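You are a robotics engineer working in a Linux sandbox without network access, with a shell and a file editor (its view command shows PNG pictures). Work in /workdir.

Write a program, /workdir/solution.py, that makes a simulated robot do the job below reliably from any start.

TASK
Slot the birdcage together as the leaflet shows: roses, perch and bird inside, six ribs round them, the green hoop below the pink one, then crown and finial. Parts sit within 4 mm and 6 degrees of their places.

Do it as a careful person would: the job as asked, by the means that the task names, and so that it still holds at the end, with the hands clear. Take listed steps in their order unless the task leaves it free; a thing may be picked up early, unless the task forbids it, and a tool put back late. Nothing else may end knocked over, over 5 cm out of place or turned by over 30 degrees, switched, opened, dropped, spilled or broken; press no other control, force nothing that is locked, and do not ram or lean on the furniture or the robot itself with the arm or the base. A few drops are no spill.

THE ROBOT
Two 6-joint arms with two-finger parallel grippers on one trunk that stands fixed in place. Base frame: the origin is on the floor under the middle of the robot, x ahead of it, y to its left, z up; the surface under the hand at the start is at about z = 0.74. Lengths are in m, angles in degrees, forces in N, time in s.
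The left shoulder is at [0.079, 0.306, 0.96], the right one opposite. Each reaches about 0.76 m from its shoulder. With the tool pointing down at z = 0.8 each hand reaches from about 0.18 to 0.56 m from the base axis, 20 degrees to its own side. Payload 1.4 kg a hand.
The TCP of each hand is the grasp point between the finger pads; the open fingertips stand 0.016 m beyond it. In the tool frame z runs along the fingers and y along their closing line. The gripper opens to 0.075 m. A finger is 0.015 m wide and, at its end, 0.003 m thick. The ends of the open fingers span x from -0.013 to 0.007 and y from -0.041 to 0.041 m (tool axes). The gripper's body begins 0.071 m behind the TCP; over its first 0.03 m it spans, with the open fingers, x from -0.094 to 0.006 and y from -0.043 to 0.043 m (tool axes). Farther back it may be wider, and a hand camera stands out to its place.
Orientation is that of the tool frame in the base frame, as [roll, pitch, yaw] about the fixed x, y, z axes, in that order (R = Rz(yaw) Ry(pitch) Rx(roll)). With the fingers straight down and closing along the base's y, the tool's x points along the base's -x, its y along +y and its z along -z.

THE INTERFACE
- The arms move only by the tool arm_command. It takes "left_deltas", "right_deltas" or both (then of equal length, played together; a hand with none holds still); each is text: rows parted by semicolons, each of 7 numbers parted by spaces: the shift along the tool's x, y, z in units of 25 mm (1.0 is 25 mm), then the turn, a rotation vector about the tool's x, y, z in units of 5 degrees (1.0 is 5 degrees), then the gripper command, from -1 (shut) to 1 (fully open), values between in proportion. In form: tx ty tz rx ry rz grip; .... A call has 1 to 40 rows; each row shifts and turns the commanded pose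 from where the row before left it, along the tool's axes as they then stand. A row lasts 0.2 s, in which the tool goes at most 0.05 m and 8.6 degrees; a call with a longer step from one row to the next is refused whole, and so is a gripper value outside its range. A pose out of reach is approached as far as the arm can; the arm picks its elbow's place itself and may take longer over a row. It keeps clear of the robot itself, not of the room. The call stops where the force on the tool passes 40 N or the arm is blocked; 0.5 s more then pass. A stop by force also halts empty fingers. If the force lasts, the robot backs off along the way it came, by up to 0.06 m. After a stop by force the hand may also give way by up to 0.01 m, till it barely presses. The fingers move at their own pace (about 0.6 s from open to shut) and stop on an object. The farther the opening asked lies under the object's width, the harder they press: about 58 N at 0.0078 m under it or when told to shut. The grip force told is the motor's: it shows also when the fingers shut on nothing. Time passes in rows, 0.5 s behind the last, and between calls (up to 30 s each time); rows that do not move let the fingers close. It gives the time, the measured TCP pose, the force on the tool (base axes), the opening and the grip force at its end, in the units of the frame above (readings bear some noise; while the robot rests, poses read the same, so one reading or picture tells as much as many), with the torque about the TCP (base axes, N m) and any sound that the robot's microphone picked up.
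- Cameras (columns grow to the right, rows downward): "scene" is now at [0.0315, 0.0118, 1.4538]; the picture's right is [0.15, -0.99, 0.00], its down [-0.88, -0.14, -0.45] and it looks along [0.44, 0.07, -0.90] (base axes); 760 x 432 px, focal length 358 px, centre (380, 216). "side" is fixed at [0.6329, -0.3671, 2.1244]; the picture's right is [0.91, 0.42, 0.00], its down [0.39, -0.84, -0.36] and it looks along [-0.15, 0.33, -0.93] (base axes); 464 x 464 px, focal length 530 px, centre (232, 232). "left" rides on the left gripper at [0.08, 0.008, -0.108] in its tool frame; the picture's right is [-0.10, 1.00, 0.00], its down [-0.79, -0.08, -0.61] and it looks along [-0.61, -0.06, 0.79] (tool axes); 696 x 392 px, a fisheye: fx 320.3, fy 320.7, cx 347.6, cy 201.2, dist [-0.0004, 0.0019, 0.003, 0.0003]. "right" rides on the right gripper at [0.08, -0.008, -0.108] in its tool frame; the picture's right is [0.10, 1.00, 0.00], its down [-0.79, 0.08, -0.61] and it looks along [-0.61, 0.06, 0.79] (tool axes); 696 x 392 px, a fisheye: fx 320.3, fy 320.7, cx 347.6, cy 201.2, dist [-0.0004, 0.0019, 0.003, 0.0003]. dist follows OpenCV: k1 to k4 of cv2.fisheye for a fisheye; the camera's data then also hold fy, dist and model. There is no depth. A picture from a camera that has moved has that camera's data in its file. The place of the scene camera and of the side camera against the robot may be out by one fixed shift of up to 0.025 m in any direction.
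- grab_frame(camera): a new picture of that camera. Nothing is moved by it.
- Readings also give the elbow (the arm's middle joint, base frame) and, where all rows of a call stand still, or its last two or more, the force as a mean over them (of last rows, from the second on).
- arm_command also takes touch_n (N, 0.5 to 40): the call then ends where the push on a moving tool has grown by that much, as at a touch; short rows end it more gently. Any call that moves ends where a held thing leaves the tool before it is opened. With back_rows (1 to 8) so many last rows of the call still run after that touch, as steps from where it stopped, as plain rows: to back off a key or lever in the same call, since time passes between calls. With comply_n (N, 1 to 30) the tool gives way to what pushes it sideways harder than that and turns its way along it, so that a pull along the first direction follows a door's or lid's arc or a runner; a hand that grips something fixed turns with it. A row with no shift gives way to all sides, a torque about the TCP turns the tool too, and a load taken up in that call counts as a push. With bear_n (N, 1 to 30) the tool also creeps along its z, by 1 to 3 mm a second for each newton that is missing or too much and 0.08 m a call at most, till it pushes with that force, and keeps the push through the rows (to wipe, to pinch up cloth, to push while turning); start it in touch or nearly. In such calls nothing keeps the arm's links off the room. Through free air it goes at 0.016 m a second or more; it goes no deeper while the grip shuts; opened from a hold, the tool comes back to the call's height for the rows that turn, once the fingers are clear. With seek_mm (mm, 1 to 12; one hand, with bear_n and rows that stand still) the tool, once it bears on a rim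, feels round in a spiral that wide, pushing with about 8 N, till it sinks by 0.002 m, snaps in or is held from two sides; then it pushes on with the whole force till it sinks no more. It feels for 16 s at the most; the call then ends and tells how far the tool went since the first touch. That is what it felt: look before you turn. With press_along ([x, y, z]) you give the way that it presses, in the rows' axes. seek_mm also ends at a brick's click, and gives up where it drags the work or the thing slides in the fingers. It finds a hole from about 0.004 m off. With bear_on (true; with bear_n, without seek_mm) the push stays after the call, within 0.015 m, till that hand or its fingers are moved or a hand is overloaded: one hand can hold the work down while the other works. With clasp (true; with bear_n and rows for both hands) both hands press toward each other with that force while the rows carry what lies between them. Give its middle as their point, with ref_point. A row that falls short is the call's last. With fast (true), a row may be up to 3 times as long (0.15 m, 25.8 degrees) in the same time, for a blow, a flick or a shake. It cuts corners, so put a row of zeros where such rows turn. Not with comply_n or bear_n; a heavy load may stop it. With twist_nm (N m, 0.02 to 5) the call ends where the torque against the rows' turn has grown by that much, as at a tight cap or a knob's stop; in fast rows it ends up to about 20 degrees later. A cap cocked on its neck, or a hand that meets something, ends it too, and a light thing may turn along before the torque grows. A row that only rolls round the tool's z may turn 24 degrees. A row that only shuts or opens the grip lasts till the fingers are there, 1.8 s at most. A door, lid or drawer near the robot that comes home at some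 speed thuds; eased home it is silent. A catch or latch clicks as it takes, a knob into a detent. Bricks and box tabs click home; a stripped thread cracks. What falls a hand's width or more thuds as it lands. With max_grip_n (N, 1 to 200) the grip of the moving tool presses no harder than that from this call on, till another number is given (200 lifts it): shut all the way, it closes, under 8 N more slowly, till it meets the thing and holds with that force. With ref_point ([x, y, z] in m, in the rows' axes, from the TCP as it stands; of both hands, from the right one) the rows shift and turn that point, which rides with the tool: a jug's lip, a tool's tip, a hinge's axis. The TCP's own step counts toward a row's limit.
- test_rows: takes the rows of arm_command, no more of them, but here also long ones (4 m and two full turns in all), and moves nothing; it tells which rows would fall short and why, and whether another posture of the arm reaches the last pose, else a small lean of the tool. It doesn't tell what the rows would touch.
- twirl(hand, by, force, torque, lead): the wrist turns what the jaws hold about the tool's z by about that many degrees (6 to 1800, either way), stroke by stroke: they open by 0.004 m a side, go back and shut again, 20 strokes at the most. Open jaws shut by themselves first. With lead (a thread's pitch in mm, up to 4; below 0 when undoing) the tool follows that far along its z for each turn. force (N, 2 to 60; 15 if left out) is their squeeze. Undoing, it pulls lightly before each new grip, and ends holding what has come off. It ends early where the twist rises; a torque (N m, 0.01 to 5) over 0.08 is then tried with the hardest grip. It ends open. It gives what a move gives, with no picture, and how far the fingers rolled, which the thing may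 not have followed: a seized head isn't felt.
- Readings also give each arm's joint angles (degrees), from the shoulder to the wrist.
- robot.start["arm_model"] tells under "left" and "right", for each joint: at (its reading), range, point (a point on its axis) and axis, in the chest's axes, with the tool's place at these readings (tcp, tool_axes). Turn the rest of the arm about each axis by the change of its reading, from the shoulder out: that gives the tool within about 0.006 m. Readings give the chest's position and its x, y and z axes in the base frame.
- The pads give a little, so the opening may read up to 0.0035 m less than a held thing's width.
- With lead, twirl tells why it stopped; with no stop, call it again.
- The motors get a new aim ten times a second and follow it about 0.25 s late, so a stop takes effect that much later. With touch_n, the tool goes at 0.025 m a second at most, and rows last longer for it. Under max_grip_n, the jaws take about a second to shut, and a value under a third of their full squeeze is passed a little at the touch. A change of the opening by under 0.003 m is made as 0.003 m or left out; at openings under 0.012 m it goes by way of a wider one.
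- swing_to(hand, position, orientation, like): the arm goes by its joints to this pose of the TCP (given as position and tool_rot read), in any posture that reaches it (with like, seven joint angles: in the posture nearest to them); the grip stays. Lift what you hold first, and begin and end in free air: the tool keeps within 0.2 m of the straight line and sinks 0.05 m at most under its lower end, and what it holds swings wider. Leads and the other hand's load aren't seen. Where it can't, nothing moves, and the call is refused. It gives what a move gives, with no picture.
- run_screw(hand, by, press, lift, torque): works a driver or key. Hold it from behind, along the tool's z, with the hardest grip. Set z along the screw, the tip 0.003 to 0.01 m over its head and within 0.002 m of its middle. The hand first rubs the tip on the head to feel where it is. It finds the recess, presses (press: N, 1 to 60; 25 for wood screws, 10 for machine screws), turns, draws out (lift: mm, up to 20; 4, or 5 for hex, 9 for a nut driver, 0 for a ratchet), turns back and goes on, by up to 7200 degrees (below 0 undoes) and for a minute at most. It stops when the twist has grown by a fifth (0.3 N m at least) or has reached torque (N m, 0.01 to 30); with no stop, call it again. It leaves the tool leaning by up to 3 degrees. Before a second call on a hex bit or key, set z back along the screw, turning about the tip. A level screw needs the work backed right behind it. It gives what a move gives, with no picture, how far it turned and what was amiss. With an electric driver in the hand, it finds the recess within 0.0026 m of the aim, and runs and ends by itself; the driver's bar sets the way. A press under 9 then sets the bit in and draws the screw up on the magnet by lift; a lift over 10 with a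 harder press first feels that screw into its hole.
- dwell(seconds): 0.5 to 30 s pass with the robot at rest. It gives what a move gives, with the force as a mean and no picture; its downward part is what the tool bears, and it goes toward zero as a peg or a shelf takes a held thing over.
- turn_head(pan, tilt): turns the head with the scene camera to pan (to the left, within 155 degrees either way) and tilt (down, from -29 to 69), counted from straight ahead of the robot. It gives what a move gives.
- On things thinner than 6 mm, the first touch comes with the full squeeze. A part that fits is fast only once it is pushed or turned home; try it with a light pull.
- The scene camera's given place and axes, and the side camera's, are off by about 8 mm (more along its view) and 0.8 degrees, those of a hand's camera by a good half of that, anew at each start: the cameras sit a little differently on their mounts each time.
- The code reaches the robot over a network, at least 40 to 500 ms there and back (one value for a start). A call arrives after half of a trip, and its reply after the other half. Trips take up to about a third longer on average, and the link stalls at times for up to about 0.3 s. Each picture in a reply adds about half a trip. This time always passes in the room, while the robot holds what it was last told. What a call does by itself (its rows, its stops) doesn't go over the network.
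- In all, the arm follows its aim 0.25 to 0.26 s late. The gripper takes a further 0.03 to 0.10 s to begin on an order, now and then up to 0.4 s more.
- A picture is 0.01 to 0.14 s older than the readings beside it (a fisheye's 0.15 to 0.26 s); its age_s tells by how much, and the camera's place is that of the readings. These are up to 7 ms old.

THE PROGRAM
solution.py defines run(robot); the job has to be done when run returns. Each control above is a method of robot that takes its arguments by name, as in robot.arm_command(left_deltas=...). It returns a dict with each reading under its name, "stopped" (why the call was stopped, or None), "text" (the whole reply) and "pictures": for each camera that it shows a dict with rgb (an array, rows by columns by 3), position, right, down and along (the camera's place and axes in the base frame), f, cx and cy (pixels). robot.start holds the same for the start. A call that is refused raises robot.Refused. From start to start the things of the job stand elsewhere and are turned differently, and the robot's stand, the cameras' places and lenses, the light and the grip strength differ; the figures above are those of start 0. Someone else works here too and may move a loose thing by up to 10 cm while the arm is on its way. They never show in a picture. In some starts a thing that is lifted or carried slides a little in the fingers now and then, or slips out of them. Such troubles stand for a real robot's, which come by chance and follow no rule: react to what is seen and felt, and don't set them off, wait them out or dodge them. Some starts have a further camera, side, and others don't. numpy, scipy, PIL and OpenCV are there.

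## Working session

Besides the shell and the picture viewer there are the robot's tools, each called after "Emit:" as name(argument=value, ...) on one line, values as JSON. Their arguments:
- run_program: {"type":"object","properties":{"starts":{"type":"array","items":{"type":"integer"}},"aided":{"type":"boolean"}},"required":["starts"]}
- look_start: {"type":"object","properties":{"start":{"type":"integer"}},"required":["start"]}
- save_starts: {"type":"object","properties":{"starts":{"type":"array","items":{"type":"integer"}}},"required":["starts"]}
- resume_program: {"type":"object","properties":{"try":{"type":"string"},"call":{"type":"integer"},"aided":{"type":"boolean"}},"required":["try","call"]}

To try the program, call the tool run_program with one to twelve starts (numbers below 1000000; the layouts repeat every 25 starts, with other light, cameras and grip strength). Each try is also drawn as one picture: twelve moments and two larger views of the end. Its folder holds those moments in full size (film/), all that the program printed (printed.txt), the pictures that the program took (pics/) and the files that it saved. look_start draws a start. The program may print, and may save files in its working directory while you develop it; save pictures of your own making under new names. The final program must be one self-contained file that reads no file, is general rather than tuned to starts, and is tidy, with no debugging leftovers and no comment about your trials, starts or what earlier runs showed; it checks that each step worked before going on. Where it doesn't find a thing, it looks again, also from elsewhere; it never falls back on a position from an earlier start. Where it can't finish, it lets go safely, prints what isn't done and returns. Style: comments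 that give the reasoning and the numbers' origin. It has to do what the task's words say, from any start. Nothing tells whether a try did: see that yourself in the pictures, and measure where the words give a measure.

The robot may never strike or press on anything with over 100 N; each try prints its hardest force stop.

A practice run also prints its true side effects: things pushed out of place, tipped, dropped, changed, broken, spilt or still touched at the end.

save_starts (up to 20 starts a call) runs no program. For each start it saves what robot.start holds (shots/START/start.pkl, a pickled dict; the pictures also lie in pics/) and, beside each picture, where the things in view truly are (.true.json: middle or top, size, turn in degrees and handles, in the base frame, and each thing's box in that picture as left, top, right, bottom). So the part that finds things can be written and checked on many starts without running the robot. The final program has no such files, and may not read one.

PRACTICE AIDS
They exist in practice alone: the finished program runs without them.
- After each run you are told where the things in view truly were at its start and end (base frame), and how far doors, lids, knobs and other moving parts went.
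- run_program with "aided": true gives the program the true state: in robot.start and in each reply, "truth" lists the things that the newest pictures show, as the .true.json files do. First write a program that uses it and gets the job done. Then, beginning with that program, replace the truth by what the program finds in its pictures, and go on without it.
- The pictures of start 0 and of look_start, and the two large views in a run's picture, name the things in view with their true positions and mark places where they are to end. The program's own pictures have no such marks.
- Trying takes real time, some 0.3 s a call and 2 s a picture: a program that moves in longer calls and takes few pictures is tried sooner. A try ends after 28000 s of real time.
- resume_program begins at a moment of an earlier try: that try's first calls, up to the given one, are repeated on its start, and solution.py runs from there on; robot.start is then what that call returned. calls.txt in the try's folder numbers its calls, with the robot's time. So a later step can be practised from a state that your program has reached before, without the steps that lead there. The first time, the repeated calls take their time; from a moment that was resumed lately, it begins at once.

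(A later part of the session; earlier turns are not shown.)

```bash
cd /workdir; cat tools/t46.py; cat tools/t48.py
```

```text
# kinematic dry run with travel. usage: t46.py [-v] layouts...
exec(open('/workdir/tools/env.py').read())
PIC=start(0)['pictures']; BASE={h:View(PIC[h]) for h in HANDS}
class Bot:
    Refused=KeyError
    def __init__(s,st): s.T={h:read_pose(st,h) for h in HANDS}; s.w=dict.fromkeys(HANDS,75.); s.block=dict.fromkeys(HANDS,0.); s.clock=0; s.n=0; s.rows=0; s.trace=[]
    def reply(s):
        r=dict(stopped=None,clock=s.clock)
        for h in HANDS: r.update({h+'_position':s.T[h][:3,3]/1000,h+'_tool_rot':Rotation.from_matrix(s.T[h][:3,:3]).as_euler('xyz',degrees=True),h+'_grip_width':s.w[h]/1000,h+'_wrist_force':[0,0,1]})
        return r
    def arm_command(s,**k):
        h='left' if 'left_deltas' in k else 'right'; rows=np.array([x.split() for x in k[h+'_deltas'].split(';')],float)
        for r in rows:
            assert np.linalg.norm(r[:3])*25<50 and np.linalg.norm(r[3:6])*5<8.6
            s.T[h]=s.T[h]@pose(turn(r[3:6]*5),r[:3]*25); s.w[h]=max((r[6]+1)*37.5,s.block[h]); s.trace.append((h,s.T[h]))
            if joints_for(h,s.T[h])[1]<-1: print('  OUT OF REACH',h,joints_for(h,s.T[h]))
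        s.clock+=.2*len(rows)+.8; s.n+=1; s.rows+=len(rows); return s.reply()
class NoError:
    last_joints=np.zeros(6)
    def true_pose(s,r): return r,np.eye(6)
    def reading_for(s,T): return T
    def moved_to(s,r): pass
class FakeRig(Rig):
    def __init__(s,n,board):
        s.robot=Bot(start(n)); s.reply=s.robot.reply(); s.board=board; s.floor=np.eye(4); s.error={h:NoError() for h in HANDS}; s.mount=MOUNT; s.aim={h:s.reading(h) for h in HANDS}; s.asked=dict.fromkeys(HANDS,WIDEST); s.pics=0
    def look(s,h,things=()):
        v=copy.copy(BASE[h]); s._expect(h,v); v.located=True; s.pics+=1; return v
def levelled(k,T): return at_rest(k,T,T[:3,3]+Z*100)
def gs(s): return '%s w%d @%s %s o%d c%.1f'%(s.hand[0],s.grasp.width,str(carry(s.grasp.G,Z*7).round().astype(int).tolist()).replace(' ',''),th(s.tool),s.opening,s.cost)
_fw=find_way; _gr=grow_route
def grow_route(*a):
    t=time.time(); r=_gr(*a); print('[RRT %s %.0fs]'%(r and len(r),time.time()-t),end=' '); return r
def find_way(*a):
    if len(a)==7: print('[HALF]',end=' ')
    return _fw(*a)
class Dry(Job):
    def __init__(s,n):
        d=pickle.load(open('/workdir/layouts/%d.pkl'%n,'rb')); s.rig=FakeRig(n,d['board']); s.hold=None; s.failed=[]; s.audit_due=False; s.parts=[Part(k) for k,_ in PLACES]; s.n=n; s.last=None; s.t0=time.time()
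        for k,T in d['parts']+[('rib',T) for T in IN_RACK]+list(ON_RAILS.items()): s.lost(k)[0].T=levelled(k,T)
        for h in HANDS: s.park(h)
    def sight(s,p,v): p.T=levelled(p.kind,p.T); return True
    def refit(s,p,*a): return Fit(p.T,np.eye(6),.9,100,.9)
    def follow_cage(s,v): pass
    def measure(s,*w):
        h=s.hold; g=s.rig; T=g.tool(h.hand)@h.P
        if s.goal is not None and T[2,3]<s.goal: g.robot.T[h.hand]=shifted(g.robot.T[h.hand],Z*(s.goal-T[2,3])); g.reply=g.robot.reply(); g.aim[h.hand]=g.reading(h.hand)
        s.things(); return [s.look(c) for c in (h.hand,*w)]
    goal=None
    def close_on(s,p,st): s.rig.robot.block[st.hand]=st.grasp.width; h=Job.close_on(s,p,st); s.rig.robot.block[OTHER[st.hand]]=0; return h
    def let_go(s,st): s.rig.robot.block[st.hand]=0; Job.let_go(s,st)
    def fetch(s,n):
        if n!=s.last: print('\n%d %s t%d/%ds:'%(s.n,PLACES[n][0][:6],s.rig.robot.clock,time.time()-s.t0),end=' '); s.last=n
        Job.fetch(s,n)
    def pick(s,p,st): print('PICK',p.kind[0],gs(st),end=' '); Job.pick(s,p,st)
    def hand_over(s,m): print('-> meet %.1f'%m.cost,th(m.giver_tool),gs(m.taker),end=' '); Job.hand_over(s,m)
    def set_down(s,st): print('-> down',th(st.tool),end=' '); Job.set_down(s,st)
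    def insert(s,n,st):
        print('-> in',th(st.tool),'o%d c%.1f'%(st.opening,st.cost),end=' '); s.goal=s.target(n)[2,3]
        try: Job.insert(s,n,st)
        finally: s.goal=None
    def watch(s,*a):
        r=Job.watch(s,*a)
        if not r: print('[NO WATCH]',end=' ')
        return r
    def search(s,kind=None,earlier=()): raise SystemExit('search')
    def regain(s):
        s.tr=getattr(s,'tr',0)+1; Job.regain(s)
        if s.tr>6: raise SystemExit('too many')
def fit_solid(solid,T,*a,**k): return Fit(T,np.eye(6),.9,100,.9)
if __name__=='__main__':
  for n in [int(a) for a in sys.argv[1:] if a.isdigit()]:
    J=Dry(n)
    try: J.assemble(); J.finish()
    except SystemExit as e: print(e)
    b=J.rig.robot; print('\n%d DONE %d/15 clock %d calls %d rows %d pics %d cpu %d'%(n,sum(p.place is not None for p in J.parts),b.clock,b.n,b.rows,J.rig.pics,time.time()-J.t0),flush=True)
# smoke test: replays the pictures of a run into the present code. usage: t48.py RUN state...
exec(open('/workdir/tools/t46.py').read().split("class NoError")[0])
import traceback
os.chdir('/tmp')
_d=open('/workdir/dev.py').read(); exec(_d[_d.index('def restore'):_d.index('_init=Job')])
run_=sys.argv[1]
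class Replay(Bot):
    def __init__(s): s.n=s.rows=0; s.trace=[]; s.clock=0; s.block=dict.fromkeys(HANDS,0.)
    def set(s,rd): s.T={h:read_pose(rd,h) for h in HANDS}; s.w={h:rd[h+'_grip_width']*1000 for h in HANDS}
    def grab_frame(s,camera):
        for k in range(s.shots+1,s.shots+6):
            d=load(run_,k)
            if d['cam']==camera: break
        else: raise SystemExit('no shot')
        s.shots=k; s.set(d['read']); J.rig.reply=s.reply(); J.rig.aim={h:J.rig.reading(h) for h in HANDS}; print('shot',k,camera[0],end='; ')
        return dict(pictures={camera:d['pic']})
_co=Job.close_on
def close_on(s,p,st): s.rig.robot.block[st.hand]=st.grasp.width; h=_co(s,p,st); s.rig.robot.block[OTHER[st.hand]]=0; return h
Job.close_on=close_on
_lg=Job.let_go
def let_go(s,st): s.rig.robot.block[st.hand]=0; _lg(s,st)
Job.let_go=let_go
_m=Job.measure
def measure(s,*w):
    r=_m(s,*w); print('measure %.2f'%s.hold.worth,[v.located for v in r],ps(s.hold.part.T)); return r
Job.measure=measure
for n in map(int,sys.argv[2:]):
    R=Replay(); J=restore('%s/state%04d.pkl'%(rundir(run_),n),R) if False else None
    d=pickle.load(open('%s/state%04d.pkl'%(rundir(run_),n),'rb')); d.setdefault('job',{}); d['rig'].setdefault('floor',np.eye(4)); d['job'].setdefault('failed',[]); d['job'].setdefault('audit_due',False)
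    if d['hold']: d['hold'].setdefault('plain',True); d['hold'].setdefault('worth',1.); d['hold'].setdefault('troubles',0)
    pickle.dump(d,open('/tmp/st.pkl','wb')); J=restore('/tmp/st.pkl',R); R.set(J.rig.reply); J.failed=[]
    if J.hold: R.block[J.hold.hand]=J.hold.width
    number=next(k for k in range(15) if not J.filling(k)); print('\n== state',n,number,PLACES[number][0])
    try:
        for _ in range(4):
            if J.filling(number): break
            try: J.pass_on(number) if J.hold else J.fetch(number)
            except Trouble as e: print('TROUBLE',e); J.regain(); break
        if not J.hold: J.audit(); print('audit',[(p.kind,p.amiss) for p in J.parts if p.place is not None])
    except SystemExit as e: print(e)
    except Exception: traceback.print_exc()
```

```bash
cd /workdir; export OMP_NUM_THREADS=1 OPENBLAS_NUM_THREADS=1; (python tools/t46.py 0 3 6 > /tmp/a.txt 2>&1 &) ; python tools/t48.py 15s39 5 110 2>&1 | tail -30; sleep 150; cat /tmp/a.txt
```

```text
== state 5 0 rose
shot 4 r; shot 5 r; measure 0.68 [True] [-173.7  304.    35.8] tilt 4.5 yaw -0.1
shot 6 r; shot 7 l; measure 0.82 [True, True] [14.5 25.9 45. ] tilt 1.4 yaw -30.3
shot 8 r; shot 9 l; measure 0.84 [True, True] [14.2 26.4 35.7] tilt 1.2 yaw -30.2
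shot 10 r; shot 11 l; measure 0.71 [True, True] [14.  24.5 25.2] tilt 1.4 yaw -30.5
shot 12 r; shot 13 l; shot 17 l; shot 18 r; audit [('rose', False)]

== state 110 4 bird
shot 48 r; shot 49 r; measure 1.00 [True] [-173.9  -84.3   48.7] tilt 111.7 yaw -125.2
shot 50 r; shot 51 l; measure 1.00 [True, True] [ -0.7  33.  123.8] tilt 119.4 yaw -76.0
TROUBLE it can't be made out how the bird lies in the fingers
shot 53 l; shot 54 r; audit [('rose', False), ('rose', False), ('rose', False), ('perch', False)]

0 rose t4/1s: PICK r l w27 @[-2,0,16] 30/90/r-5 o45 c1.2 -> in 30/30/r-5 o45 c1.8 
0 rose t32/5s: PICK r l w27 @[-2,0,17] 20/105/r-3 o45 c1.3 -> in 20/-105/r-3 o45 c1.9 
0 rose t67/9s: PICK r l w27 @[-2,0,17] 0/-15/r0 o45 c1.5 [RRT 6 1s] -> in 0/161/r0 o45 c2.0 
0 perch t97/12s: PICK p l w14 @[-3,0,22] 19/39/r-3 o32 c2.9 -> down 19/-51/r-3 PICK p r w16 @[-4,0,47] 21/129/r4 o34 c2.4 -> in 70/45/r-9 o34 c1.2 
0 bird t152/20s: PICK b r w53 @[0,5,24] 30/84/r-5 o71 c3.7 -> meet 5.8 55/100/r0 l w22 @[-3,0,14] 64/9/r7 o40 c1.5 -> in 30/-70/r-5 o40 c1.5 
0 rib t200/27s: PICK r l w4 @[3,0,74] 75/0/r-10 o22 c2.4 [RRT 3 0s] -> meet 6.8 75/-100/r-10 r w4 @[-8,0,120] 45/80/r-7 o22 c2.7 -> in 45/30/r-7 o22 c1.7 
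0 rib t253/34s: PICK r l w4 @[-32,0,151] 15/0/r-3 o22 c3.1 -> meet 10.7 75/-80/r0 r w14 @[1,-9,73] 4/17/r0 o32 c6.7 [RRT 4 1s] [RRT 4 1s] -> in 75/60/r-10 o32 c2.9 
0 rib t309/41s: PICK r r w4 @[-2,0,71] 75/0/r-10 o22 c1.7 -> in 75/90/r-10 o22 c2.0 [RRT 4 1s] 
0 rib t339/47s: PICK r l w4 @[1,0,70] 45/0/r-7 o22 c1.2 -> in 45/30/r-7 o22 c1.1 
0 rib t373/50s: PICK r l w4 @[1,0,70] 45/0/r-7 o22 c1.2 -> in 45/-30/r-7 o22 c1.1 
0 rib t396/53s: PICK r l w4 @[1,0,70] 45/0/r-7 o22 c1.0 -> in 45/-90/r-7 o22 c1.1 
0 green  t418/56s: PICK g l w14 @[-96,0,8] 35/0/r-6 o32 c1.9 -> in 35/0/r-6 o32 c2.0 
0 pink h t456/60s: PICK p r w14 @[-89,0,5] 35/0/r-6 o32 c2.7 -> in 35/0/r-6 o32 c1.1 
0 crown t489/63s: PICK c l w55 @[2,0,12] 20/-150/r3 o73 c3.4 -> in 20/30/r3 o73 c3.9 
0 finial t523/66s: PICK f l w16 @[-2,0,16] 20/-150/r3 o34 c1.5 -> in 20/30/r3 o34 c4.2 [RRT 3 0s] [RRT 3 0s] 
0 DONE 15/15 clock 571 calls 231 rows 1935 pics 174 cpu 70

3 rose t3/0s: PICK r r w27 @[-2,0,16] 40/45/r-6 o45 c1.2 -> in 40/60/r-6 o45 c1.7 
3 rose t29/3s: PICK r r w27 @[-2,0,16] 40/90/r-6 o45 c1.4 -> in 40/15/r-6 o45 c1.7 
3 rose t56/5s: PICK r r w27 @[-2,0,16] 40/60/r-6 o45 c1.4 -> in 40/-45/r-6 o45 c1.7 
3 perch t87/7s: PICK p r w14 @[4,0,24] 9/-61/r2 o32 c2.7 -> down 9/149/r2 PICK p r w16 @[2,0,50] 41/-31/r-7 o34 c3.0 [RRT 3 0s] -> in 50/-45/r8 o34 c2.8 
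3 bird t138/12s: PICK b l w2 @[-22,6,16] 26/-54/r2 o20 c3.7 -> in 90/-10/r-4 o20 c7.9 PICK b r w22 @[-2,0,14] 45/80/r-7 o40 c1.5 [RRT 4 4s] -> in 45/-40/r-7 o40 c6.3 PICK b l w22 @[-4,0,17] 45/-40/r-7 o40 c1.6 -> in 45/-70/r-7 o40 c2.7 
3 rib t231/28s: PICK r l w4 @[3,0,74] 75/0/r-10 o22 c1.9 -> meet 6.5 75/-80/r-10 r w4 @[-8,0,120] 45/100/r-7 o22 c2.7 -> in 45/30/r-7 o22 c1.7 
3 rib t274/31s: PICK r l w4 @[-32,0,150] 30/0/r-5 o22 c2.8 -> meet 11.8 75/-80/r0 r w14 @[1,-9,73] 8/25/r0 o32 c6.7 [RRT 4 3s] -> in 75/60/r-10 o32 c2.9 
3 rib t324/40s: PICK r r w4 @[1,0,45] 60/0/r-9 o22 c1.1 -> in 60/90/r-9 o22 c1.1 
3 rib t357/45s: PICK r r w4 @[1,0,45] 60/0/r-9 o22 c1.1 [RRT 3 1s] -> in 60/30/r-9 o22 c1.0 
3 rib t389/49s: PICK r l w4 @[1,0,45] 60/0/r-9 o22 c1.1 -> in 60/-30/r-9 o22 c1.0 
3 rib t420/52s: PICK r l w4 @[1,0,45] 60/0/r-9 o22 c0.9 -> in 60/-90/r-9 o22 c1.1 
3 green  t444/55s: PICK g r w14 @[-95,0,5] 40/0/r-6 o32 c2.2 -> in 40/0/r-6 o32 c1.2 
3 pink h t471/59s: PICK p r w14 @[-89,0,5] 35/0/r-6 o32 c2.2 -> in 35/0/r-6 o32 c1.0 
3 crown t496/61s: PICK c r w55 @[-3,0,12] 30/-75/r-5 o73 c2.8 -> in 30/30/r-5 o73 c1.6 
3 finial t518/64s: PICK f l w16 @[-4,0,17] 50/-90/r-8 o34 c1.5 -> in 50/-45/r-8 o34 c1.6 
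3 DONE 15/15 clock 554 calls 245 rows 1794 pics 190 cpu 68
```

```bash
cd /workdir; cat src/j_find.py; cat src/i_grasps.py
```

```text
# ----------------------------------------------------------------------------------------------
# Finding loose parts: patches of a part's colour, then every way that it can lie, then its outline
# ----------------------------------------------------------------------------------------------

MAIN_COLOUR = {"rose": "rose", "perch": "gold", "bird": "blue", "rib": "white", "green hoop": "green",
               "pink hoop": "pink", "crown": "gold", "finial": "white"}

# The turns in which each shape comes to rest on a level top. The bird's round body lets it roll a long way over.
RESTS = {"rose": [Y * 0, Y * 61, Y * 145], "perch": [Y * 91, Y * 180], "finial": [Y * 0, Y * 90], "crown": [Y * 0],
         "bird": [X * side * roll for side in (-1, 1) for roll in (76, 90, 105, 120, 135)] + [Y * -46, Y * -160],
         "rib": [X * -90, X * 90], "green hoop": [Y * 0], "pink hoop": [Y * 0]}
PEG_DEPTH = {"rose": 8, "perch": 10, "bird": 8, "finial": 8}

Sighting = collections.namedtuple("Sighting", "score T covariance")
CONVINCING = 0.62       # a part in plain view scores 0.7 to 0.9, a patch that only has its colour under 0.6


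def evidence(view, pixels, colours, known, depth=0.0):
    """For each colour, from 0 to 1: how far these pixels show it rather than what is known to be there.

    Where something known stands nearer than depth, or an arm is in the way, nothing can be told: 0.4."""
    eye, rays, rgb = view.T[:3, 3], view.rays(pixels), sample(view.balanced, pixels)
    ground = view.on_level(pixels, 0)
    expected = np.where(in_box(ground, MAT), COLOUR_NAMES.index("mat"), COLOUR_NAMES.index("wood"))
    nearest = np.full(len(rays), np.inf)
    for solid, T in [*known, *view.screens]:
        distance, colour = solid.cast(T, eye, rays)
        expected, nearest = np.where(distance < nearest, colour, expected), np.minimum(distance, nearest)
    blind = (nearest < depth) | ~view.shows(pixels) | behind_balls(eye, rays, np.inf, view.arms)
    usual = likeness(rgb, expected)
    return [np.where(blind, 0.4, (likeness(rgb, c) + 0.04) / (likeness(rgb, c) + usual + 0.16)) for c in colours]


def patches(view, kind, known):
    """The middles of the patches on the table that have a part's colour and about its size, largest first."""
    solid, colour = SOLIDS[kind], COLOUR_NAMES.index(MAIN_COLOUR[kind])
    v, u = np.nonzero(likeness(cv2.GaussianBlur(view.balanced, (0, 0), 0.8), colour) > 0.4)
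    ground = view.on_level(np.c_[u, v], 10)
    keep = in_box(ground, (TABLE_FRONT - 30, LEAFLET_FRONT, -650, 650))
    keep[keep] = evidence(view, np.c_[u, v][keep], [colour], known)[0] > 0.6
    mask = np.zeros((view.height, view.width), np.uint8)
    mask[v[keep], u[keep]] = 1
    mask = cv2.morphologyEx(cv2.morphologyEx(mask, cv2.MORPH_OPEN, np.ones((2, 2))), cv2.MORPH_CLOSE, np.ones((5, 5)))
    _, _, stats, middles = cv2.connectedComponentsWithStats(mask)
    mm = np.linalg.norm(view.on_level(middles[1:], 10) - view.T[:3, 3], axis=1) / view.f[0]
    share = stats[1:, 4] * mm ** 2 / (len(solid.skin()) * 2.5 ** 2 / 5)       # a shape shows about a fifth of its skin
    fits = (share > 0.15) & (share < 6) & (mm < 2.6) & (stats[1:, 4] > 12)
    return middles[1:][fits][np.argsort(-share[fits])]


def rest_poses(kind, view, pixel):
    """Every way in which a part can lie with its middle seen at this pixel, and whether the ground there is level."""
    solid, eye, ray = SOLIDS[kind], view.T[:3, 3], view.rays(pixel)
    large, level = solid.radius > 50, 0.0
    for _ in range(2):
        spot = view.on_level(pixel, level + (3 if large else 12))
        around = support_under(spot + solid.radius * np.outer([0.3, 0.6, 0.9], heading(np.arange(0, 360, 10))).reshape(-1, 3))
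        level = np.percentile(around, 96 if large else 50)
    poses = []
    for rest in RESTS[kind]:
        standing = kind in ROUND and rest[1] % 180 == 0
        height = -((solid.all_corners - solid.middle) @ turn(rest)[2]).min()
        middle = eye + ray * (level + height - eye[2]) / ray[2]
        for yaw in range(0, 1 if standing else 180 if "hoop" in kind else 360, 6 if large else 15):
            R = turn(Z * yaw) @ turn(rest)
            poses.append(pose(R, middle - R @ solid.middle))
    return np.array(poses), np.ptp(around) == 0


def in_holes(kind, view, pixel):
    """The poses of a part that stands with its peg in one of the strip's holes and is seen at this pixel."""
    holes = [hole for hole in STRIP_HOLES if kind in PEG_DEPTH
             and np.linalg.norm(view.on_level(pixel, STRIP_TOP + SOLIDS[kind].middle[2]) - hole - SOLIDS[kind].middle) < 14]
    return [pose(turn(Z * yaw), hole) for hole in holes for yaw in range(0, 1 if kind in ROUND else 360, 15)]


class Cutout:
    """The evidence round one pixel on a coarse raster, against which a part's filled outline is scored."""

    def __init__(self, view, kind, pixel, known):
        self.view, self.solid, self.pixel = view, SOLIDS[kind], pixel
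        distance = np.linalg.norm(view.on_level(pixel, 10) - view.T[:3, 3])
        cell = 2.0 if self.solid.radius > 50 else 1.2                          # mm
        self.step, self.half = cell * view.f[0] / distance, int(1.3 * self.solid.radius / cell) + 5
        self.slack, self.weight = int(0.6 * self.solid.radius / cell), 1 / distance
        grid = np.mgrid[-self.half - self.slack:self.half + self.slack + 1, -self.half - self.slack:self.half + self.slack + 1]
        self.main = COLOUR_NAMES.index(MAIN_COLOUR[kind])
        self.colours = sorted(set(self.solid.colours))
        maps = evidence(view, pixel + self.step * grid[::-1].reshape(2, -1).T, self.colours, known, distance - 25)
        self.maps = {c: m.reshape(grid[0].shape).astype(np.float32) for c, m in zip(self.colours, maps)}

    def score(self, T, slide=True):
        """How well the part at T covers the evidence, 0 to 1, and T slid along the ground to where it does so best."""
        solid, size = self.solid, 2 * self.half + 1
        spots = (self.view.pixels(carry(T, solid.all_corners)) - self.pixel) / self.step + self.half
        pieces = np.split(np.int32(spots * 8), np.cumsum([len(c) for c in solid.corners])[:-1])
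        label = np.zeros((size, size), np.uint8)
        for k in np.argsort(-np.linalg.norm(carry(T, solid.middles) - self.view.T[:3, 3], axis=1)):
            cv2.fillConvexPoly(label, cv2.convexHull(pieces[k]), int(solid.colours[k]) + 1, shift=3)
        rim = (cv2.dilate(label, np.ones((7, 7), np.uint8)) > 0) & (label == 0)
        i = j = self.slack
        if slide:
            stencil = np.float32(label == self.main + 1) - 0.5 * np.float32(rim)
            j, i = cv2.minMaxLoc(cv2.matchTemplate(self.maps[self.main], stencil, cv2.TM_CCORR))[3]
        maps = {c: m[i:i + size, j:j + size] for c, m in self.maps.items()}
        # The small pieces of another colour tell which way a part points, so they count double.
        weights = {c: (label == c + 1) * (1 if c == self.main else 2) for c in self.colours}
        score = (sum(np.sum(weights[c] * maps[c]) for c in self.colours)
                 / (sum(map(np.sum, weights.values())) + np.sum(np.maximum(maps[self.main][rim] - 0.3, 0)) + 1))
        height = carry(T, solid.middle)[2]
        there = self.view.on_level(self.pixel + self.step * np.array([[j - self.slack, i - self.slack], [0, 0]]), height)
        return score, shifted(T, there[0] - there[1])


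def about_middle(solid, T, mm, degrees):
    """A covariance given about a part's middle, told about its origin."""
    return spread_at(spread_of(mm, degrees), -T[:3, :3] @ solid.middle)


def seen_by(views, point):
    return [view for view in views if unhidden(view, point[None], view.screens, 25)[0]]


def sight_at(views, kind, pixel, known, hunches=()):
    """The likeliest pose of a part at a pixel of the first view, judged in all. hunches: poses it is thought to have."""
    solid, view = SOLIDS[kind], views[0]
    cutout, (poses, level) = Cutout(view, kind, pixel, known), rest_poses(kind, view, pixel)
    trials = [(*cutout.score(T), 0.5 if level else 3.0) for T in poses]
    trials += [(*cutout.score(T, False), 0.3) for T in in_holes(kind, view, pixel)]
    trials = [t for t in sorted(trials, key=lambda t: -t[0])[:24] if t[0] > 0.3]
    if not trials and not hunches:
        return Sighting(0.0, None, None)
    middle = carry(hunches[0] if hunches else trials[0][1], solid.middle)
    others = [Cutout(v, kind, v.pixels(middle), known) for v in seen_by(views[1:], middle)[:2]]

    def joint(score, T):
        return np.average([score] + [c.score(T, False)[0] for c in others], weights=[c.weight for c in (cutout, *others)])

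    chosen = []
    for _, T, give in sorted(trials, key=lambda t: -joint(*t[:2])):
        if len(chosen) < 4 and all(difference(kind, T, U)[1] > 25 or g != give for U, g in chosen):
            chosen.append((T, give))
    found = []
    for T, give in [*chosen, *((T, 1.0) for T in hunches)]:
        tip = 8 if kind == "bird" or give > 1 else 2.5
        fit = fit_solid(solid, T, about_middle(solid, T, [3, 3, give], [tip, tip, 8]),
                        [c.view for c in (cutout, *others)], known, tries=500)
        found.append(Sighting((fit.support + joint(cutout.score(fit.T, False)[0], fit.T)) / 2, fit.T, fit.covariance))
    return max(found, key=lambda s: s.score)


def sightings(views, kind, known, wanted):
    """Up to so many parts of a kind that the views show and that aren't among the known things."""
    spots = [(np.linalg.norm(view.on_level(pixel, 10) - view.T[:3, 3]), k, pixel)
             for k, view in enumerate(views) for pixel in patches(view, kind, known)[:6]]
    found = []
    for _, k, pixel in sorted(spots, key=lambda s: s[0]):
        middles = [carry(s.T, SOLIDS[kind].middle) for s in found]
        if any(np.linalg.norm(views[k].on_level(pixel, m[2]) - m) < SOLIDS[kind].radius for m in middles):
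            continue
        sighting = sight_at([views[k], *views[:k], *views[k + 1:]], kind, pixel, known)
        if sighting.score > CONVINCING and all(difference(kind, sighting.T, s.T)[0] > 15 for s in found):
            found.append(sighting)
        if sum(s.score > CONVINCING + 0.15 for s in found) >= wanted:
            break
    return sorted(found, key=lambda s: -s.score)[:wanted]


def difference(kind, A, B):
    """How many mm and degrees lie between two poses of a part, not counting turns that leave it the same."""
    middle = SOLIDS[kind].middle
    apart = np.linalg.norm(carry(A, middle) - carry(B, middle))
    if kind in ROUND:
        return apart, angle_between(A[:3, 2], B[:3, 2])
    return apart, min(np.linalg.norm(step_between(A, B @ twin)[3:]) for twin in twins(kind))
# ----------------------------------------------------------------------------------------------
# Grasps, and where each part belongs
# ----------------------------------------------------------------------------------------------

# G is the tool's pose in the part's frame. cost ranks them: 0 for a firm, plain hold, 3 for a makeshift.
Grasp = collections.namedtuple("Grasp", "G width cost")
SPARE = 18              # the jaws open by so much more than the part is wide, where there is room


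def fan(centre, closing, width, cost=0.0, depths=(7,), both_ways=True, step=15):
    """All grasps that close along one line, the fingers coming from any side. depth: the line's z in the tool."""
    closing = unit(closing)
    first = unit(np.cross(closing, Z if abs(closing[2]) < 0.9 else X))
    grasps = []
    for y in (closing, -closing)[:1 + both_ways]:
        for angle, depth in itertools.product(range(0, 360, step), depths):
            z = turn(y * angle) @ first
            x = np.cross(y, z)
            # The pad's middle lies further back in x the further up the finger it is.
            grasps.append(Grasp(pose(np.c_[x, y, z], np.array(centre) - depth * z + 0.3 * (14 - depth) * x), width,
                                cost + 0.15 * max(depth - 7, 0)))
    return grasps


def off_a_top(grasps, up, underside):
    """For a flat part that lies on the mat: these grasps raised till the fingertips end 1 mm over its underside."""
    raised = []
    for G, width, cost in grasps:
        if G[:3, 2] @ up < -0.6:
            lowest = (carry(G, [[FINGER_FRONT, 0, 16], [FINGER[0, 1], 0, 16]]) @ up).min()
            raised.append(Grasp(shifted(G, up * (underside + 1 - lowest)), width, cost + 1))
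    return raised


def rib_grasps():
    """By its faces at various heights, or, less firmly, by its edges. The lower, the nearer the hold is to the tab."""
    grasps = [g for r, z, cost in ((63, 22, 0.5), (60.5, 50, 0), (59, 75, 0), (55.5, 100, 0.2), (52.5, 120, 0.8), (24, 149, 3.5))
              for g in fan([r - SLOT_RADIUS, 0, z], Y, RIB_THICKNESS, cost, depths=(3, 9))]
    for r, z, width, cost in ((63.2, 22, 18, 2.0), (60, 58, 12.5, 1.5), (59, 75, 14, 1.5)):
        edges = fan([r - SLOT_RADIUS, 0, z], X, width, cost)
        grasps += edges + off_a_top(edges, Y, -RIB_THICKNESS / 2) + off_a_top(edges, -Y, -RIB_THICKNESS / 2)
    return grasps


def bird_grasps():
    """Across the wings; by the tail; from the peg's tip to the back; from beak to tail; by the head; or round the
    breast, one pad in the hollow behind the head."""
    grasps = fan([-1, 0, 15], Y, 22, depths=(7, 11)) + fan([-22, 0, 16.5], [0.42, 0, 0.91], 2, 3.0, depths=(9, 13))
    grasps += fan([-2, 0, 8.5], [-0.15, 0, 1], 34, 3.5, depths=(8, 12)) + fan([0, 0, 22], [1, 0, 0.15], 53, 2.2, depths=(8, 12))
    grasps += [g for yaw in (50, 70, 90, 110, 130) for g in fan([13.5, 0, 27], heading(yaw), 14, 3.5, depths=(11,))]
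    spine, nape = turn(-Y * 32)[:, 0], turn(-Y * 32)[:, 2]      # a plane square to nape touches both back and head
    for lean in range(-60, 61, 15):
        around = fan([8.3, 0, 18.5], turn(spine * lean) @ nape, 23, 1.0 + abs(lean) / 100, depths=(8, 12))
        grasps += [g for g in around if abs(g.G[:3, 2] @ spine) < 0.6]
    return grasps


def hoop_grasps(inner):
    return fan([-inner - 26, 0, 3], Y, 14, depths=(10, 13), step=5)


def without_clashes(kind, grasps):
    """Those grasps whose open fingers come in clear of the part itself, and that shut on nothing wider."""
    tree, kept = cKDTree(SOLIDS[kind].skin(1.5)), []
    for grasp in grasps:
        gaps = []
        for opening, back in ((grasp.width + 4, 0), (grasp.width + SPARE, 15), (grasp.width + SPARE, 35)):
            centres, radii = gripper_balls(round(opening))
            gaps.append(tree.query(carry(grasp.G, centres - Z * back), distance_upper_bound=50)[0] - radii)
            gaps.append(gaps[-1][centres[:, 2] < -70] - 4)          # the body keeps further off than the fingers
        if np.concatenate(gaps).min() > 0:
            kept.append(grasp)
    return kept


# A round part's twins stand in for the grasps that close the other way round.
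GRASPS = {kind: without_clashes(kind, grasps) for kind, grasps in {
    "rose": fan(Z * 15.5, Y, 27, depths=(5, 9), both_ways=False, step=10),
    "perch": (fan(Z * 46.5, Y, 16, depths=(7, 11), both_ways=False, step=10)
              + fan(Z * 24, Y, 14, 1.0, depths=(7, 11), both_ways=False, step=10)
              + fan(Z * 20.5, Z, 61, 3.0, depths=(10,), step=360)),                 # end to end
    "finial": fan(Z * 15, Y, 16, depths=(7, 11), both_ways=False, step=10),
    "crown": fan(Z * 6.5, Y, 55, depths=(10, 13), both_ways=False, step=10),
    "bird": bird_grasps(),
    "rib": rib_grasps(),
    "green hoop": hoop_grasps(GREEN_INNER),
    "pink hoop": hoop_grasps(PINK_INNER),
}.items()}

ROUND, PEGGED = ("rose", "perch", "finial", "crown"), ("rose", "perch", "bird", "rib", "finial")


def twins(kind):
    """The turns that leave a part looking the same."""
    step = 15 if kind in ROUND else 180 if "hoop" in kind else 360
    return np.array([pose(turn(Z * a)) for a in range(0, 360, step)])


def in_slot(angle):
    return pose(turn(Z * angle), heading(angle) * SLOT_RADIUS + Z * FLOOR_TOP)


def over_floor(height, yaw=0.0):
    return pose(turn(Z * yaw), Z * (FLOOR_TOP + height))


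# The leaflet's order. The far ribs go in first, while the near side is still open to reach through. The hoops lie on
# the ribs' two ledges with their tabs front and back, the crown on the ribs' shoulders; the bird looks to the right.
PLACES = ([("rose", pose(p=heading(angle) * ROSE_RADIUS + Z * FLOOR_TOP)) for angle in ROSE_ANGLES]
          + [("perch", over_floor(0)), ("bird", over_floor(51, -70))]
          + [("rib", in_slot(angle)) for angle in SLOT_ANGLES]
          + [("green hoop", over_floor(35)), ("pink hoop", over_floor(88)), ("crown", over_floor(155)),
             ("finial", over_floor(176))])
IN_RACK = [pose(turn(Z * 180), [-14.3, 145 + 46 * k, RACK_TOP]) for k in range(6)]
ON_RAILS = {"green hoop": pose(p=[10, -187, 8]), "pink hoop": pose(p=[10, -366, 8])}

# How far above its place a part first has to fit (a peg's length; for the green hoop the upper ledge, for the pink one
# where the ribs' arcs begin), and how far above it the part is free to move sideways.
ENTRY = {"rose": 8, "perch": 10, "bird": 8, "rib": 18, "green hoop": 52, "pink hoop": 24, "crown": 10, "finial": 8}
FREE = {"rose": 20, "perch": 22, "bird": 18, "rib": 28, "green hoop": 145, "pink hoop": 93, "crown": 22, "finial": 18}
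# The place whose part bears a kind, where that part has play in its own seat; and the place that, once filled, shuts it in.
BEARER = {"bird": 3, "finial": 13}
SHUT_IN_BY = {"rose": 8, "perch": 4, "bird": 8, "rib": 11, "green hoop": 12, "pink hoop": 13, "crown": 14}
STAND_OFF = 35          # the hand comes in, and backs off, by this much

# away is the direction from the tool's pose to its stand-off: back along the fingers, or else straight up.
Stance = collections.namedtuple("Stance", "cost hand grasp tool opening away")


def moved(poses, by):
    poses = np.array(poses)
    poses[..., :3, 3] += by
    return poses


def backed(poses):
    return moved(poses, -STAND_OFF * poses[..., :3, 2])


def stand_off(stance):
    return shifted(stance.tool, STAND_OFF * stance.away)


def stances(room, hand, kind, T, lift, grasps, margin=1.0, turns=None):
    """The ways in which a hand can hold a part that is at T, open there, back off, and go up by lift; best first.

    Plans are made with a margin of 1; less is asked of a hold that is already taken, or where there is no other way.
    turns are further poses of the part, relative to T, that will do as well."""
    if not grasps:
        return []
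    tools = (T @ (twins(kind) if turns is None else turns))[:, None] @ np.array([g.G for g in grasps])
    which, tools = np.tile(np.arange(len(grasps)), len(tools)), tools.reshape(-1, 4, 4)
    reach = np.minimum(*(joints_for(hand, room.board @ poses)[1] for poses in (tools, moved(tools, Z * lift))))
    left = reach > 7 * margin
    left[left] = room.roughly_clear(tools[left], 2 * margin)
    widths, itself, found = np.array([g.width for g in grasps])[which], cKDTree(carry(T, SOLIDS[kind].skin())), []

    def sieve(those, gaps, by, jaws):
        gaps = np.minimum(gaps, room.clearance(hand, moved(tools[those], by), jaws))
        return those[gaps > 2.5 * margin], gaps[gaps > 2.5 * margin]

    for width in set(widths):
        rest, least = np.nonzero(left & (widths == width))[0], 30.0
        for up, jaws in ((0, width + 6), (lift / 2, width), (lift, width)):
            rest, least = sieve(rest, least, up * Z, jaws)
        for spare, upward in itertools.product((SPARE, 10, 6), (False, True)):
            away, opening = np.where(upward, Z, -tools[:, :3, 2]), min(width + spare, WIDEST)
            use = left[rest] & (joints_for(hand, room.board @ moved(tools[rest], STAND_OFF * away[rest]))[1] > 5 * margin)
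            those, gaps = rest[use], least[use]
            for back in (0, 15, STAND_OFF):
                those, gaps = sieve(those, gaps, back * away[those], opening)
                if upward and back:
                    centres, radii = gripper_balls(round(opening))
                    apart = itself.query(place_all(moved(tools[those], back * Z), centres), distance_upper_bound=40)[0] - radii
                    those, gaps = those[apart.min(1) > 1.5], gaps[apart.min(1) > 1.5]
            for k, gap in zip(those, gaps):
                left[k], grasp = False, grasps[which[k]]
                cost = grasp.cost / 2 + (SPARE - spare) ** 2 / 45 + 0.2 * upward + 6 / gap + 25 / min(reach[k], 35)
                found.append(Stance(cost, hand, grasp, tools[k], opening, away[k]))
    return sorted(found, key=lambda s: s.cost)


def best_of_each(stances_):
    """The cheapest stance for each hand and grasp, from a list that is sorted by cost."""
    best = {}
    for stance in stances_:
        best.setdefault((stance.hand, id(stance.grasp)), stance)
    return best
```

```bash
cd /workdir; cat /tmp/a.txt | tail -18; for r in 015_start42 015_start36 016_start25 016_start30 016_start28 015_start48; do echo "=== $r"; grep -E "FILL|left the tool|PRINT|thud" runs/$r/log.txt | cut -c1-170 | head -50; done
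```

```text
0 DONE 15/15 clock 571 calls 231 rows 1935 pics 174 cpu 70

3 rose t3/0s: PICK r r w27 @[-2,0,16] 40/45/r-6 o45 c1.2 -> in 40/60/r-6 o45 c1.7 
3 rose t29/3s: PICK r r w27 @[-2,0,16] 40/90/r-6 o45 c1.4 -> in 40/15/r-6 o45 c1.7 
3 rose t56/5s: PICK r r w27 @[-2,0,16] 40/60/r-6 o45 c1.4 -> in 40/-45/r-6 o45 c1.7 
3 perch t87/7s: PICK p r w14 @[4,0,24] 9/-61/r2 o32 c2.7 -> down 9/149/r2 PICK p r w16 @[2,0,50] 41/-31/r-7 o34 c3.0 [RRT 3 0s] -> in 50/-45/r8 o34 c2.8 
3 bird t138/12s: PICK b l w2 @[-22,6,16] 26/-54/r2 o20 c3.7 -> in 90/-10/r-4 o20 c7.9 PICK b r w22 @[-2,0,14] 45/80/r-7 o40 c1.5 [RRT 4 4s] -> in 45/-40/r-7 o40 c6.3 PICK b l w22 @[-4,0,17] 45/-40/r-7 o40 c1.6 -> in 45/-70/r-7 o40 c2.7 
3 rib t231/28s: PICK r l w4 @[3,0,74] 75/0/r-10 o22 c1.9 -> meet 6.5 75/-80/r-10 r w4 @[-8,0,120] 45/100/r-7 o22 c2.7 -> in 45/30/r-7 o22 c1.7 
3 rib t274/31s: PICK r l w4 @[-32,0,150] 30/0/r-5 o22 c2.8 -> meet 11.8 75/-80/r0 r w14 @[1,-9,73] 8/25/r0 o32 c6.7 [RRT 4 3s] -> in 75/60/r-10 o32 c2.9 
3 rib t324/40s: PICK r r w4 @[1,0,45] 60/0/r-9 o22 c1.1 -> in 60/90/r-9 o22 c1.1 
3 rib t357/45s: PICK r r w4 @[1,0,45] 60/0/r-9 o22 c1.1 [RRT 3 1s] -> in 60/30/r-9 o22 c1.0 
3 rib t389/49s: PICK r l w4 @[1,0,45] 60/0/r-9 o22 c1.1 -> in 60/-30/r-9 o22 c1.0 
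3 rib t420/52s: PICK r l w4 @[1,0,45] 60/0/r-9 o22 c0.9 -> in 60/-90/r-9 o22 c1.1 
3 green  t444/55s: PICK g r w14 @[-95,0,5] 40/0/r-6 o32 c2.2 -> in 40/0/r-6 o32 c1.2 
3 pink h t471/59s: PICK p r w14 @[-89,0,5] 35/0/r-6 o32 c2.2 -> in 35/0/r-6 o32 c1.0 
3 crown t496/61s: PICK c r w55 @[-3,0,12] 30/-75/r-5 o73 c2.8 -> in 30/30/r-5 o73 c1.6 
3 finial t518/64s: PICK f l w16 @[-4,0,17] 50/-90/r-8 o34 c1.5 -> in 50/-45/r-8 o34 c1.6 
3 DONE 15/15 clock 554 calls 245 rows 1794 pics 190 cpu 68
=== 015_start42
  102 FILL 0 rose [state 5] t=11
  382 FILL 1 rose [state 30] t=74
  666 FILL 2 rose [state 68] t=132
  873 FILL 3 perch [state 95] t=175
 1231 FILL 4 bird [state 132] t=249
 1576 FILL 5 rib [state 169] t=334
 1922 FILL 6 rib [state 203] t=410
 2350 FILL 7 rib [state 240] t=493
 2618 FILL 8 rib [state 266] t=542
 2935 PRINT Trying again, as the rib doesn't go into its place
 3068 FILL 9 rib [state 331] t=641
 3226 FILL 10 rib [state 352] t=680
 3395 FILL 11 green hoop [state 375] t=716
 3465      #384 arm r 12  F [-0.  0. -1.] w 0.0/43N stopped in row 4 (right hand): the held thing left the tool; the commanded pose is now the measured one
 3465 PRINT Trying again, as the right hand was stopped on its way: stopped in row 4 (right hand): the held thing left the tool; the commanded pose is now the measured on
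 3750 FILL 12 pink hoop [state 427] t=814
 3952 FILL 13 crown [state 452] t=866
 4147 FILL 14 finial [state 476] t=912
 4811 PRINT Trying again, as the finial doesn't go into its place
 5277 PRINT Trying again, as the finial doesn't go into its place
 5772 PRINT Trying again, as the finial doesn't go into its place
 6226 PRINT Trying again, as the finial doesn't go into its place
 6696 PRINT Trying again, as the finial doesn't go into its place
 7257 PRINT Trying again, as the finial doesn't go into its place
 7775 PRINT Trying again, as the finial doesn't go into its place
 8241 PRINT Trying again, as the finial doesn't go into its place
 8679 PRINT Trying again, as the finial doesn't go into its place
 9114 PRINT Trying again, as the finial doesn't go into its place
 9721 PRINT Trying again, as the finial doesn't go into its place
10293 PRINT Trying again, as the finial doesn't go into its place
10785 PRINT Trying again, as the finial doesn't go into its place
11327 PRINT Trying again, as the finial doesn't go into its place
11864 PRINT Trying again, as the finial doesn't go into its place
12089 PRINT Trying again, as the finial is not to be seen in its place
12158 PRINT Trying again, as neither hand can get at the finial
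12158 PRINT Trying again, as neither hand can get at the finial
12180 PRINT Not in place: finial
=== 015_start36
  108 FILL 0 rose [state 5] t=12
  402 FILL 1 rose [state 34] t=82
  784 PRINT Trying again, as the rose doesn't go into its place
 1028 FILL 2 rose [state 104] t=221
 1341 FILL 3 perch [state 144] t=301
 1810 PRINT Trying again, as the perch doesn't go into its place
 2049 FILL 4 bird [state 232] t=453
 2352 FILL 5 rib [state 272] t=530
 3247 PRINT Trying again, as the rib doesn't come to stand over its place
 3988 PRINT Trying again, as the rib doesn't go into its place
 4580 PRINT Trying again, as the rib doesn't go into its place
 4605 PRINT Trying again, as no clear way for the left hand
 4691 PRINT Trying again, as the left hand was stopped on its way: stopped in row 32 (left hand): the arm was blocked (forearm on something outside); the commanded pose i
 4759 PRINT Trying again, as the left hand was stopped on its way: stopped in row 19 (left hand): the arm was blocked (forearm on something outside); the commanded pose i
 5202 PRINT Trying again, as the rib is not to be seen in its place
 6374 FILL 6 rib [state 631] t=1342
 7028 PRINT Trying again, as the rib is no longer where it was
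 7570 PRINT Trying again, as no clear way for the left hand
 7581 PRINT Trying again, as no clear way for the left hand
 7591 PRINT Trying again, as no clear way for the left hand
 7602 PRINT Trying again, as no clear way for the left hand
 7613 PRINT Trying again, as no clear way for the left hand
 7624 PRINT Trying again, as no clear way for the left hand
 7636 PRINT Trying again, as no clear way for the left hand
 7646 PRINT Trying again, as no clear way for the left hand
 7655 PRINT Trying again, as no clear way for the left hand
 7666 PRINT Trying again, as no clear way for the left hand
 7676 PRINT Trying again, as no clear way for the left hand
 7684 PRINT Trying again, as no clear way for the left hand
 7694 PRINT Trying again, as no clear way for the left hand
 7704 PRINT Trying again, as no clear way for the left hand
 7712 PRINT Trying again, as no clear way for the left hand
 7832 PRINT Not in place: rib, rib, rib, rib, rib, green hoop, pink hoop, crown, finial
=== 016_start25
   97 FILL 0 rose t=9
  354 FILL 1 rose t=85
  584 FILL 2 rose t=136
  770 FILL 3 perch t=176
 1170 FILL 4 bird t=264
 1516 FILL 5 rib t=336
 1737 FILL 6 rib t=408
 2206 FILL 7 rib t=489
 2426 FILL 8 rib t=532
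 2598 FILL 9 rib t=573
 2735 FILL 10 rib t=602
 2891 FILL 11 green hoop t=632
 3107 FILL 12 pink hoop t=686
 3299 FILL 13 crown t=731
 3983 PRINT Trying again, as the left hand was stopped
 5177 PRINT Trying again, as the crown doesn't come to stand over its place
 5555 PRINT Trying again, as the crown doesn't go into its place
 5689 PRINT Trying again, as the right hand met something on its way in to the crown
 5790 PRINT The pink hoop is out of its place again.
 5790 FILL 12 pink hoop t=1010
 5824 PRINT Trying again, as the fingers shut to 0 mm on the pink hoop
 5845 PRINT The green hoop is out of its place again.
 5845 FILL 11 green hoop t=1030
 5896 PRINT Trying again, as the fingers shut to 0 mm on the green hoop
 5923 PRINT The rib is out of its place again.
 5923 PRINT The rib is out of its place again.
 5923 PRINT The rib is out of its place again.
 5924 PRINT The rib is out of its place again.
 5924 PRINT The rib is out of its place again.
 6395 FILL 5 rib t=1222
 6447 PRINT Trying again, as the rib is no longer where it was
 6509      #701 arm l 8  F [-0.  1. -1.] w 22.6/0N stopped in row 3 (left hand): the held thing left the tool; the commanded pose is now the measured one
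 6509 PRINT Trying again, as the left hand was stopped on its way: stopped in row 3 (left hand): the held thing left the tool; the commanded pose is now the measured one
 6528 PRINT The bird is out of its place again.
 6528 PRINT The rib is out of its place again.
 7936 PRINT Not in place: rose, bird, rib, rib, rib, rib, rib, rib, green hoop, pink hoop, crown, finial
=== 016_start30
   92 FILL 0 rose t=9
  288 FILL 1 rose t=70
  474 FILL 2 rose t=111
  667 FILL 3 perch t=153
 1043 FILL 4 bird t=226
 1133 PRINT Trying again, as the fingers shut to 1 mm on the bird
 1268 PRINT Trying again, as the fingers shut to 1 mm on the bird
 1363 PRINT Trying again, as the fingers shut to 1 mm on the bird
 1459 PRINT Trying again, as the fingers shut to 1 mm on the bird
 1511 PRINT Trying again, as the fingers shut to 1 mm on the bird
 1555 PRINT Trying again, as the fingers shut to 1 mm on the bird
 1619 PRINT Trying again, as the fingers shut to 1 mm on the bird
 1678 PRINT Trying again, as the fingers shut to 1 mm on the bird
 2017      #241 arm r 23  F [1. 1. 0.] w 0.0/0N stopped in row 6 (right hand): the held thing left the tool; the commanded pose is now the measured one
 2017 PRINT Trying again, as the right hand was stopped on its way: stopped in row 6 (right hand): the held thing left the tool; the commanded pose is now the measured on
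 2141 PRINT Trying again, as the fingers shut to 1 mm on the bird
 2216 PRINT Trying again, as the fingers shut to 1 mm on the bird
 2287 PRINT Not in place: bird, rib, rib, rib, rib, rib, rib, green hoop, pink hoop, crown, finial
=== 016_start28
   88 FILL 0 rose t=10
  284 FILL 1 rose t=70
  489 FILL 2 rose t=115
  678 FILL 3 perch t=154
  992 FILL 4 bird t=221
 1539      #185 arm l 4  F [-2.  1. -1.] w 0.0/45N stopped in row 4 (left hand): the held thing left the tool; the commanded pose is now the measured one
 1539 PRINT Trying again, as the bird could not be lifted
 1894 FILL 5 rib t=479
 2237 FILL 6 rib t=541
 2512 FILL 7 rib t=603
 2677 FILL 8 rib t=652
 3189 PRINT Trying again, as the rib has turned too far in the fingers
 4152 PRINT Trying again, as the rib doesn't go into its place
 4949 PRINT Trying again, as the rib doesn't go into its place
 5673 PRINT Trying again, as the rib doesn't go into its place
 6324 PRINT Trying again, as the rib doesn't go into its place
 6468 PRINT The rose is out of its place again.
 6468 PRINT The rose is out of its place again.
 6469 PRINT The rose is out of its place again.
 6469 PRINT The bird is out of its place again.
 6470 PRINT The rib is out of its place again.
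 6470 PRINT The rib is out of its place again.
 6506 FILL 0 rose t=1281
 6531 PRINT Trying again, as the rose is no longer where it was
 6590 PRINT The perch is out of its place again.
 6612 PRINT Trying again, as the rose is no longer where it was
 6693 PRINT The rib is out of its place again.
 6722 PRINT Trying again, as the rose is no longer where it was
 6793 PRINT Trying again, as the rose is no longer where it was
 6860 PRINT Trying again, as the rose is no longer where it was
 6933 PRINT Trying again, as the rose is no longer where it was
 7014 PRINT Trying again, as the rose is no longer where it was
 7049 PRINT Trying again, as the rose is no longer where it was
 7126 PRINT Trying again, as the rose is no longer where it was
 7183 PRINT Trying again, as the rose is no longer where it was
 7197 PRINT Not in place: rose, rose, rose, perch, bird, rib, rib, rib, rib, rib, rib, green hoop, pink hoop, crown, finial
=== 015_start48
  111 FILL 0 rose [state 5] t=12
  401 FILL 1 rose [state 27] t=74
  600 FILL 2 rose [state 51] t=115
  832 FILL 3 perch [state 84] t=166
 1221 FILL 4 bird [state 128] t=247
 1453 PRINT Trying again, as the bird sits 1 mm and 119 degrees off its place
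 1660 FILL 5 rib [state 177] t=350
 1984 FILL 6 rib [state 211] t=417
 2075 PRINT Trying again, as no clear way for the left hand
 2083 PRINT Trying again, as no clear way for the left hand
 2090 PRINT Trying again, as no clear way for the left hand
 2098 PRINT Trying again, as no clear way for the left hand
 2107 PRINT Trying again, as no clear way for the left hand
 2114 PRINT Trying again, as no clear way for the left hand
 2121 PRINT Trying again, as no clear way for the left hand
 2129 PRINT Trying again, as no clear way for the left hand
 2137 PRINT Trying again, as no clear way for the left hand
 2146 PRINT Trying again, as no clear way for the left hand
 2154 PRINT Trying again, as no clear way for the left hand
 2165 PRINT Trying again, as no clear way for the left hand
 2173 PRINT Trying again, as no clear way for the left hand
 2182 PRINT Trying again, as no clear way for the left hand
 2190 PRINT Trying again, as no clear way for the left hand
 2198 PRINT Trying again, as no clear way for the left hand
 2206 PRINT Trying again, as no clear way for the left hand
 2214 PRINT Trying again, as no clear way for the left hand
 2222 PRINT Trying again, as no clear way for the left hand
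 2384 PRINT Not in place: rib, rib, rib, rib, rib, green hoop, pink hoop, crown, finial
```

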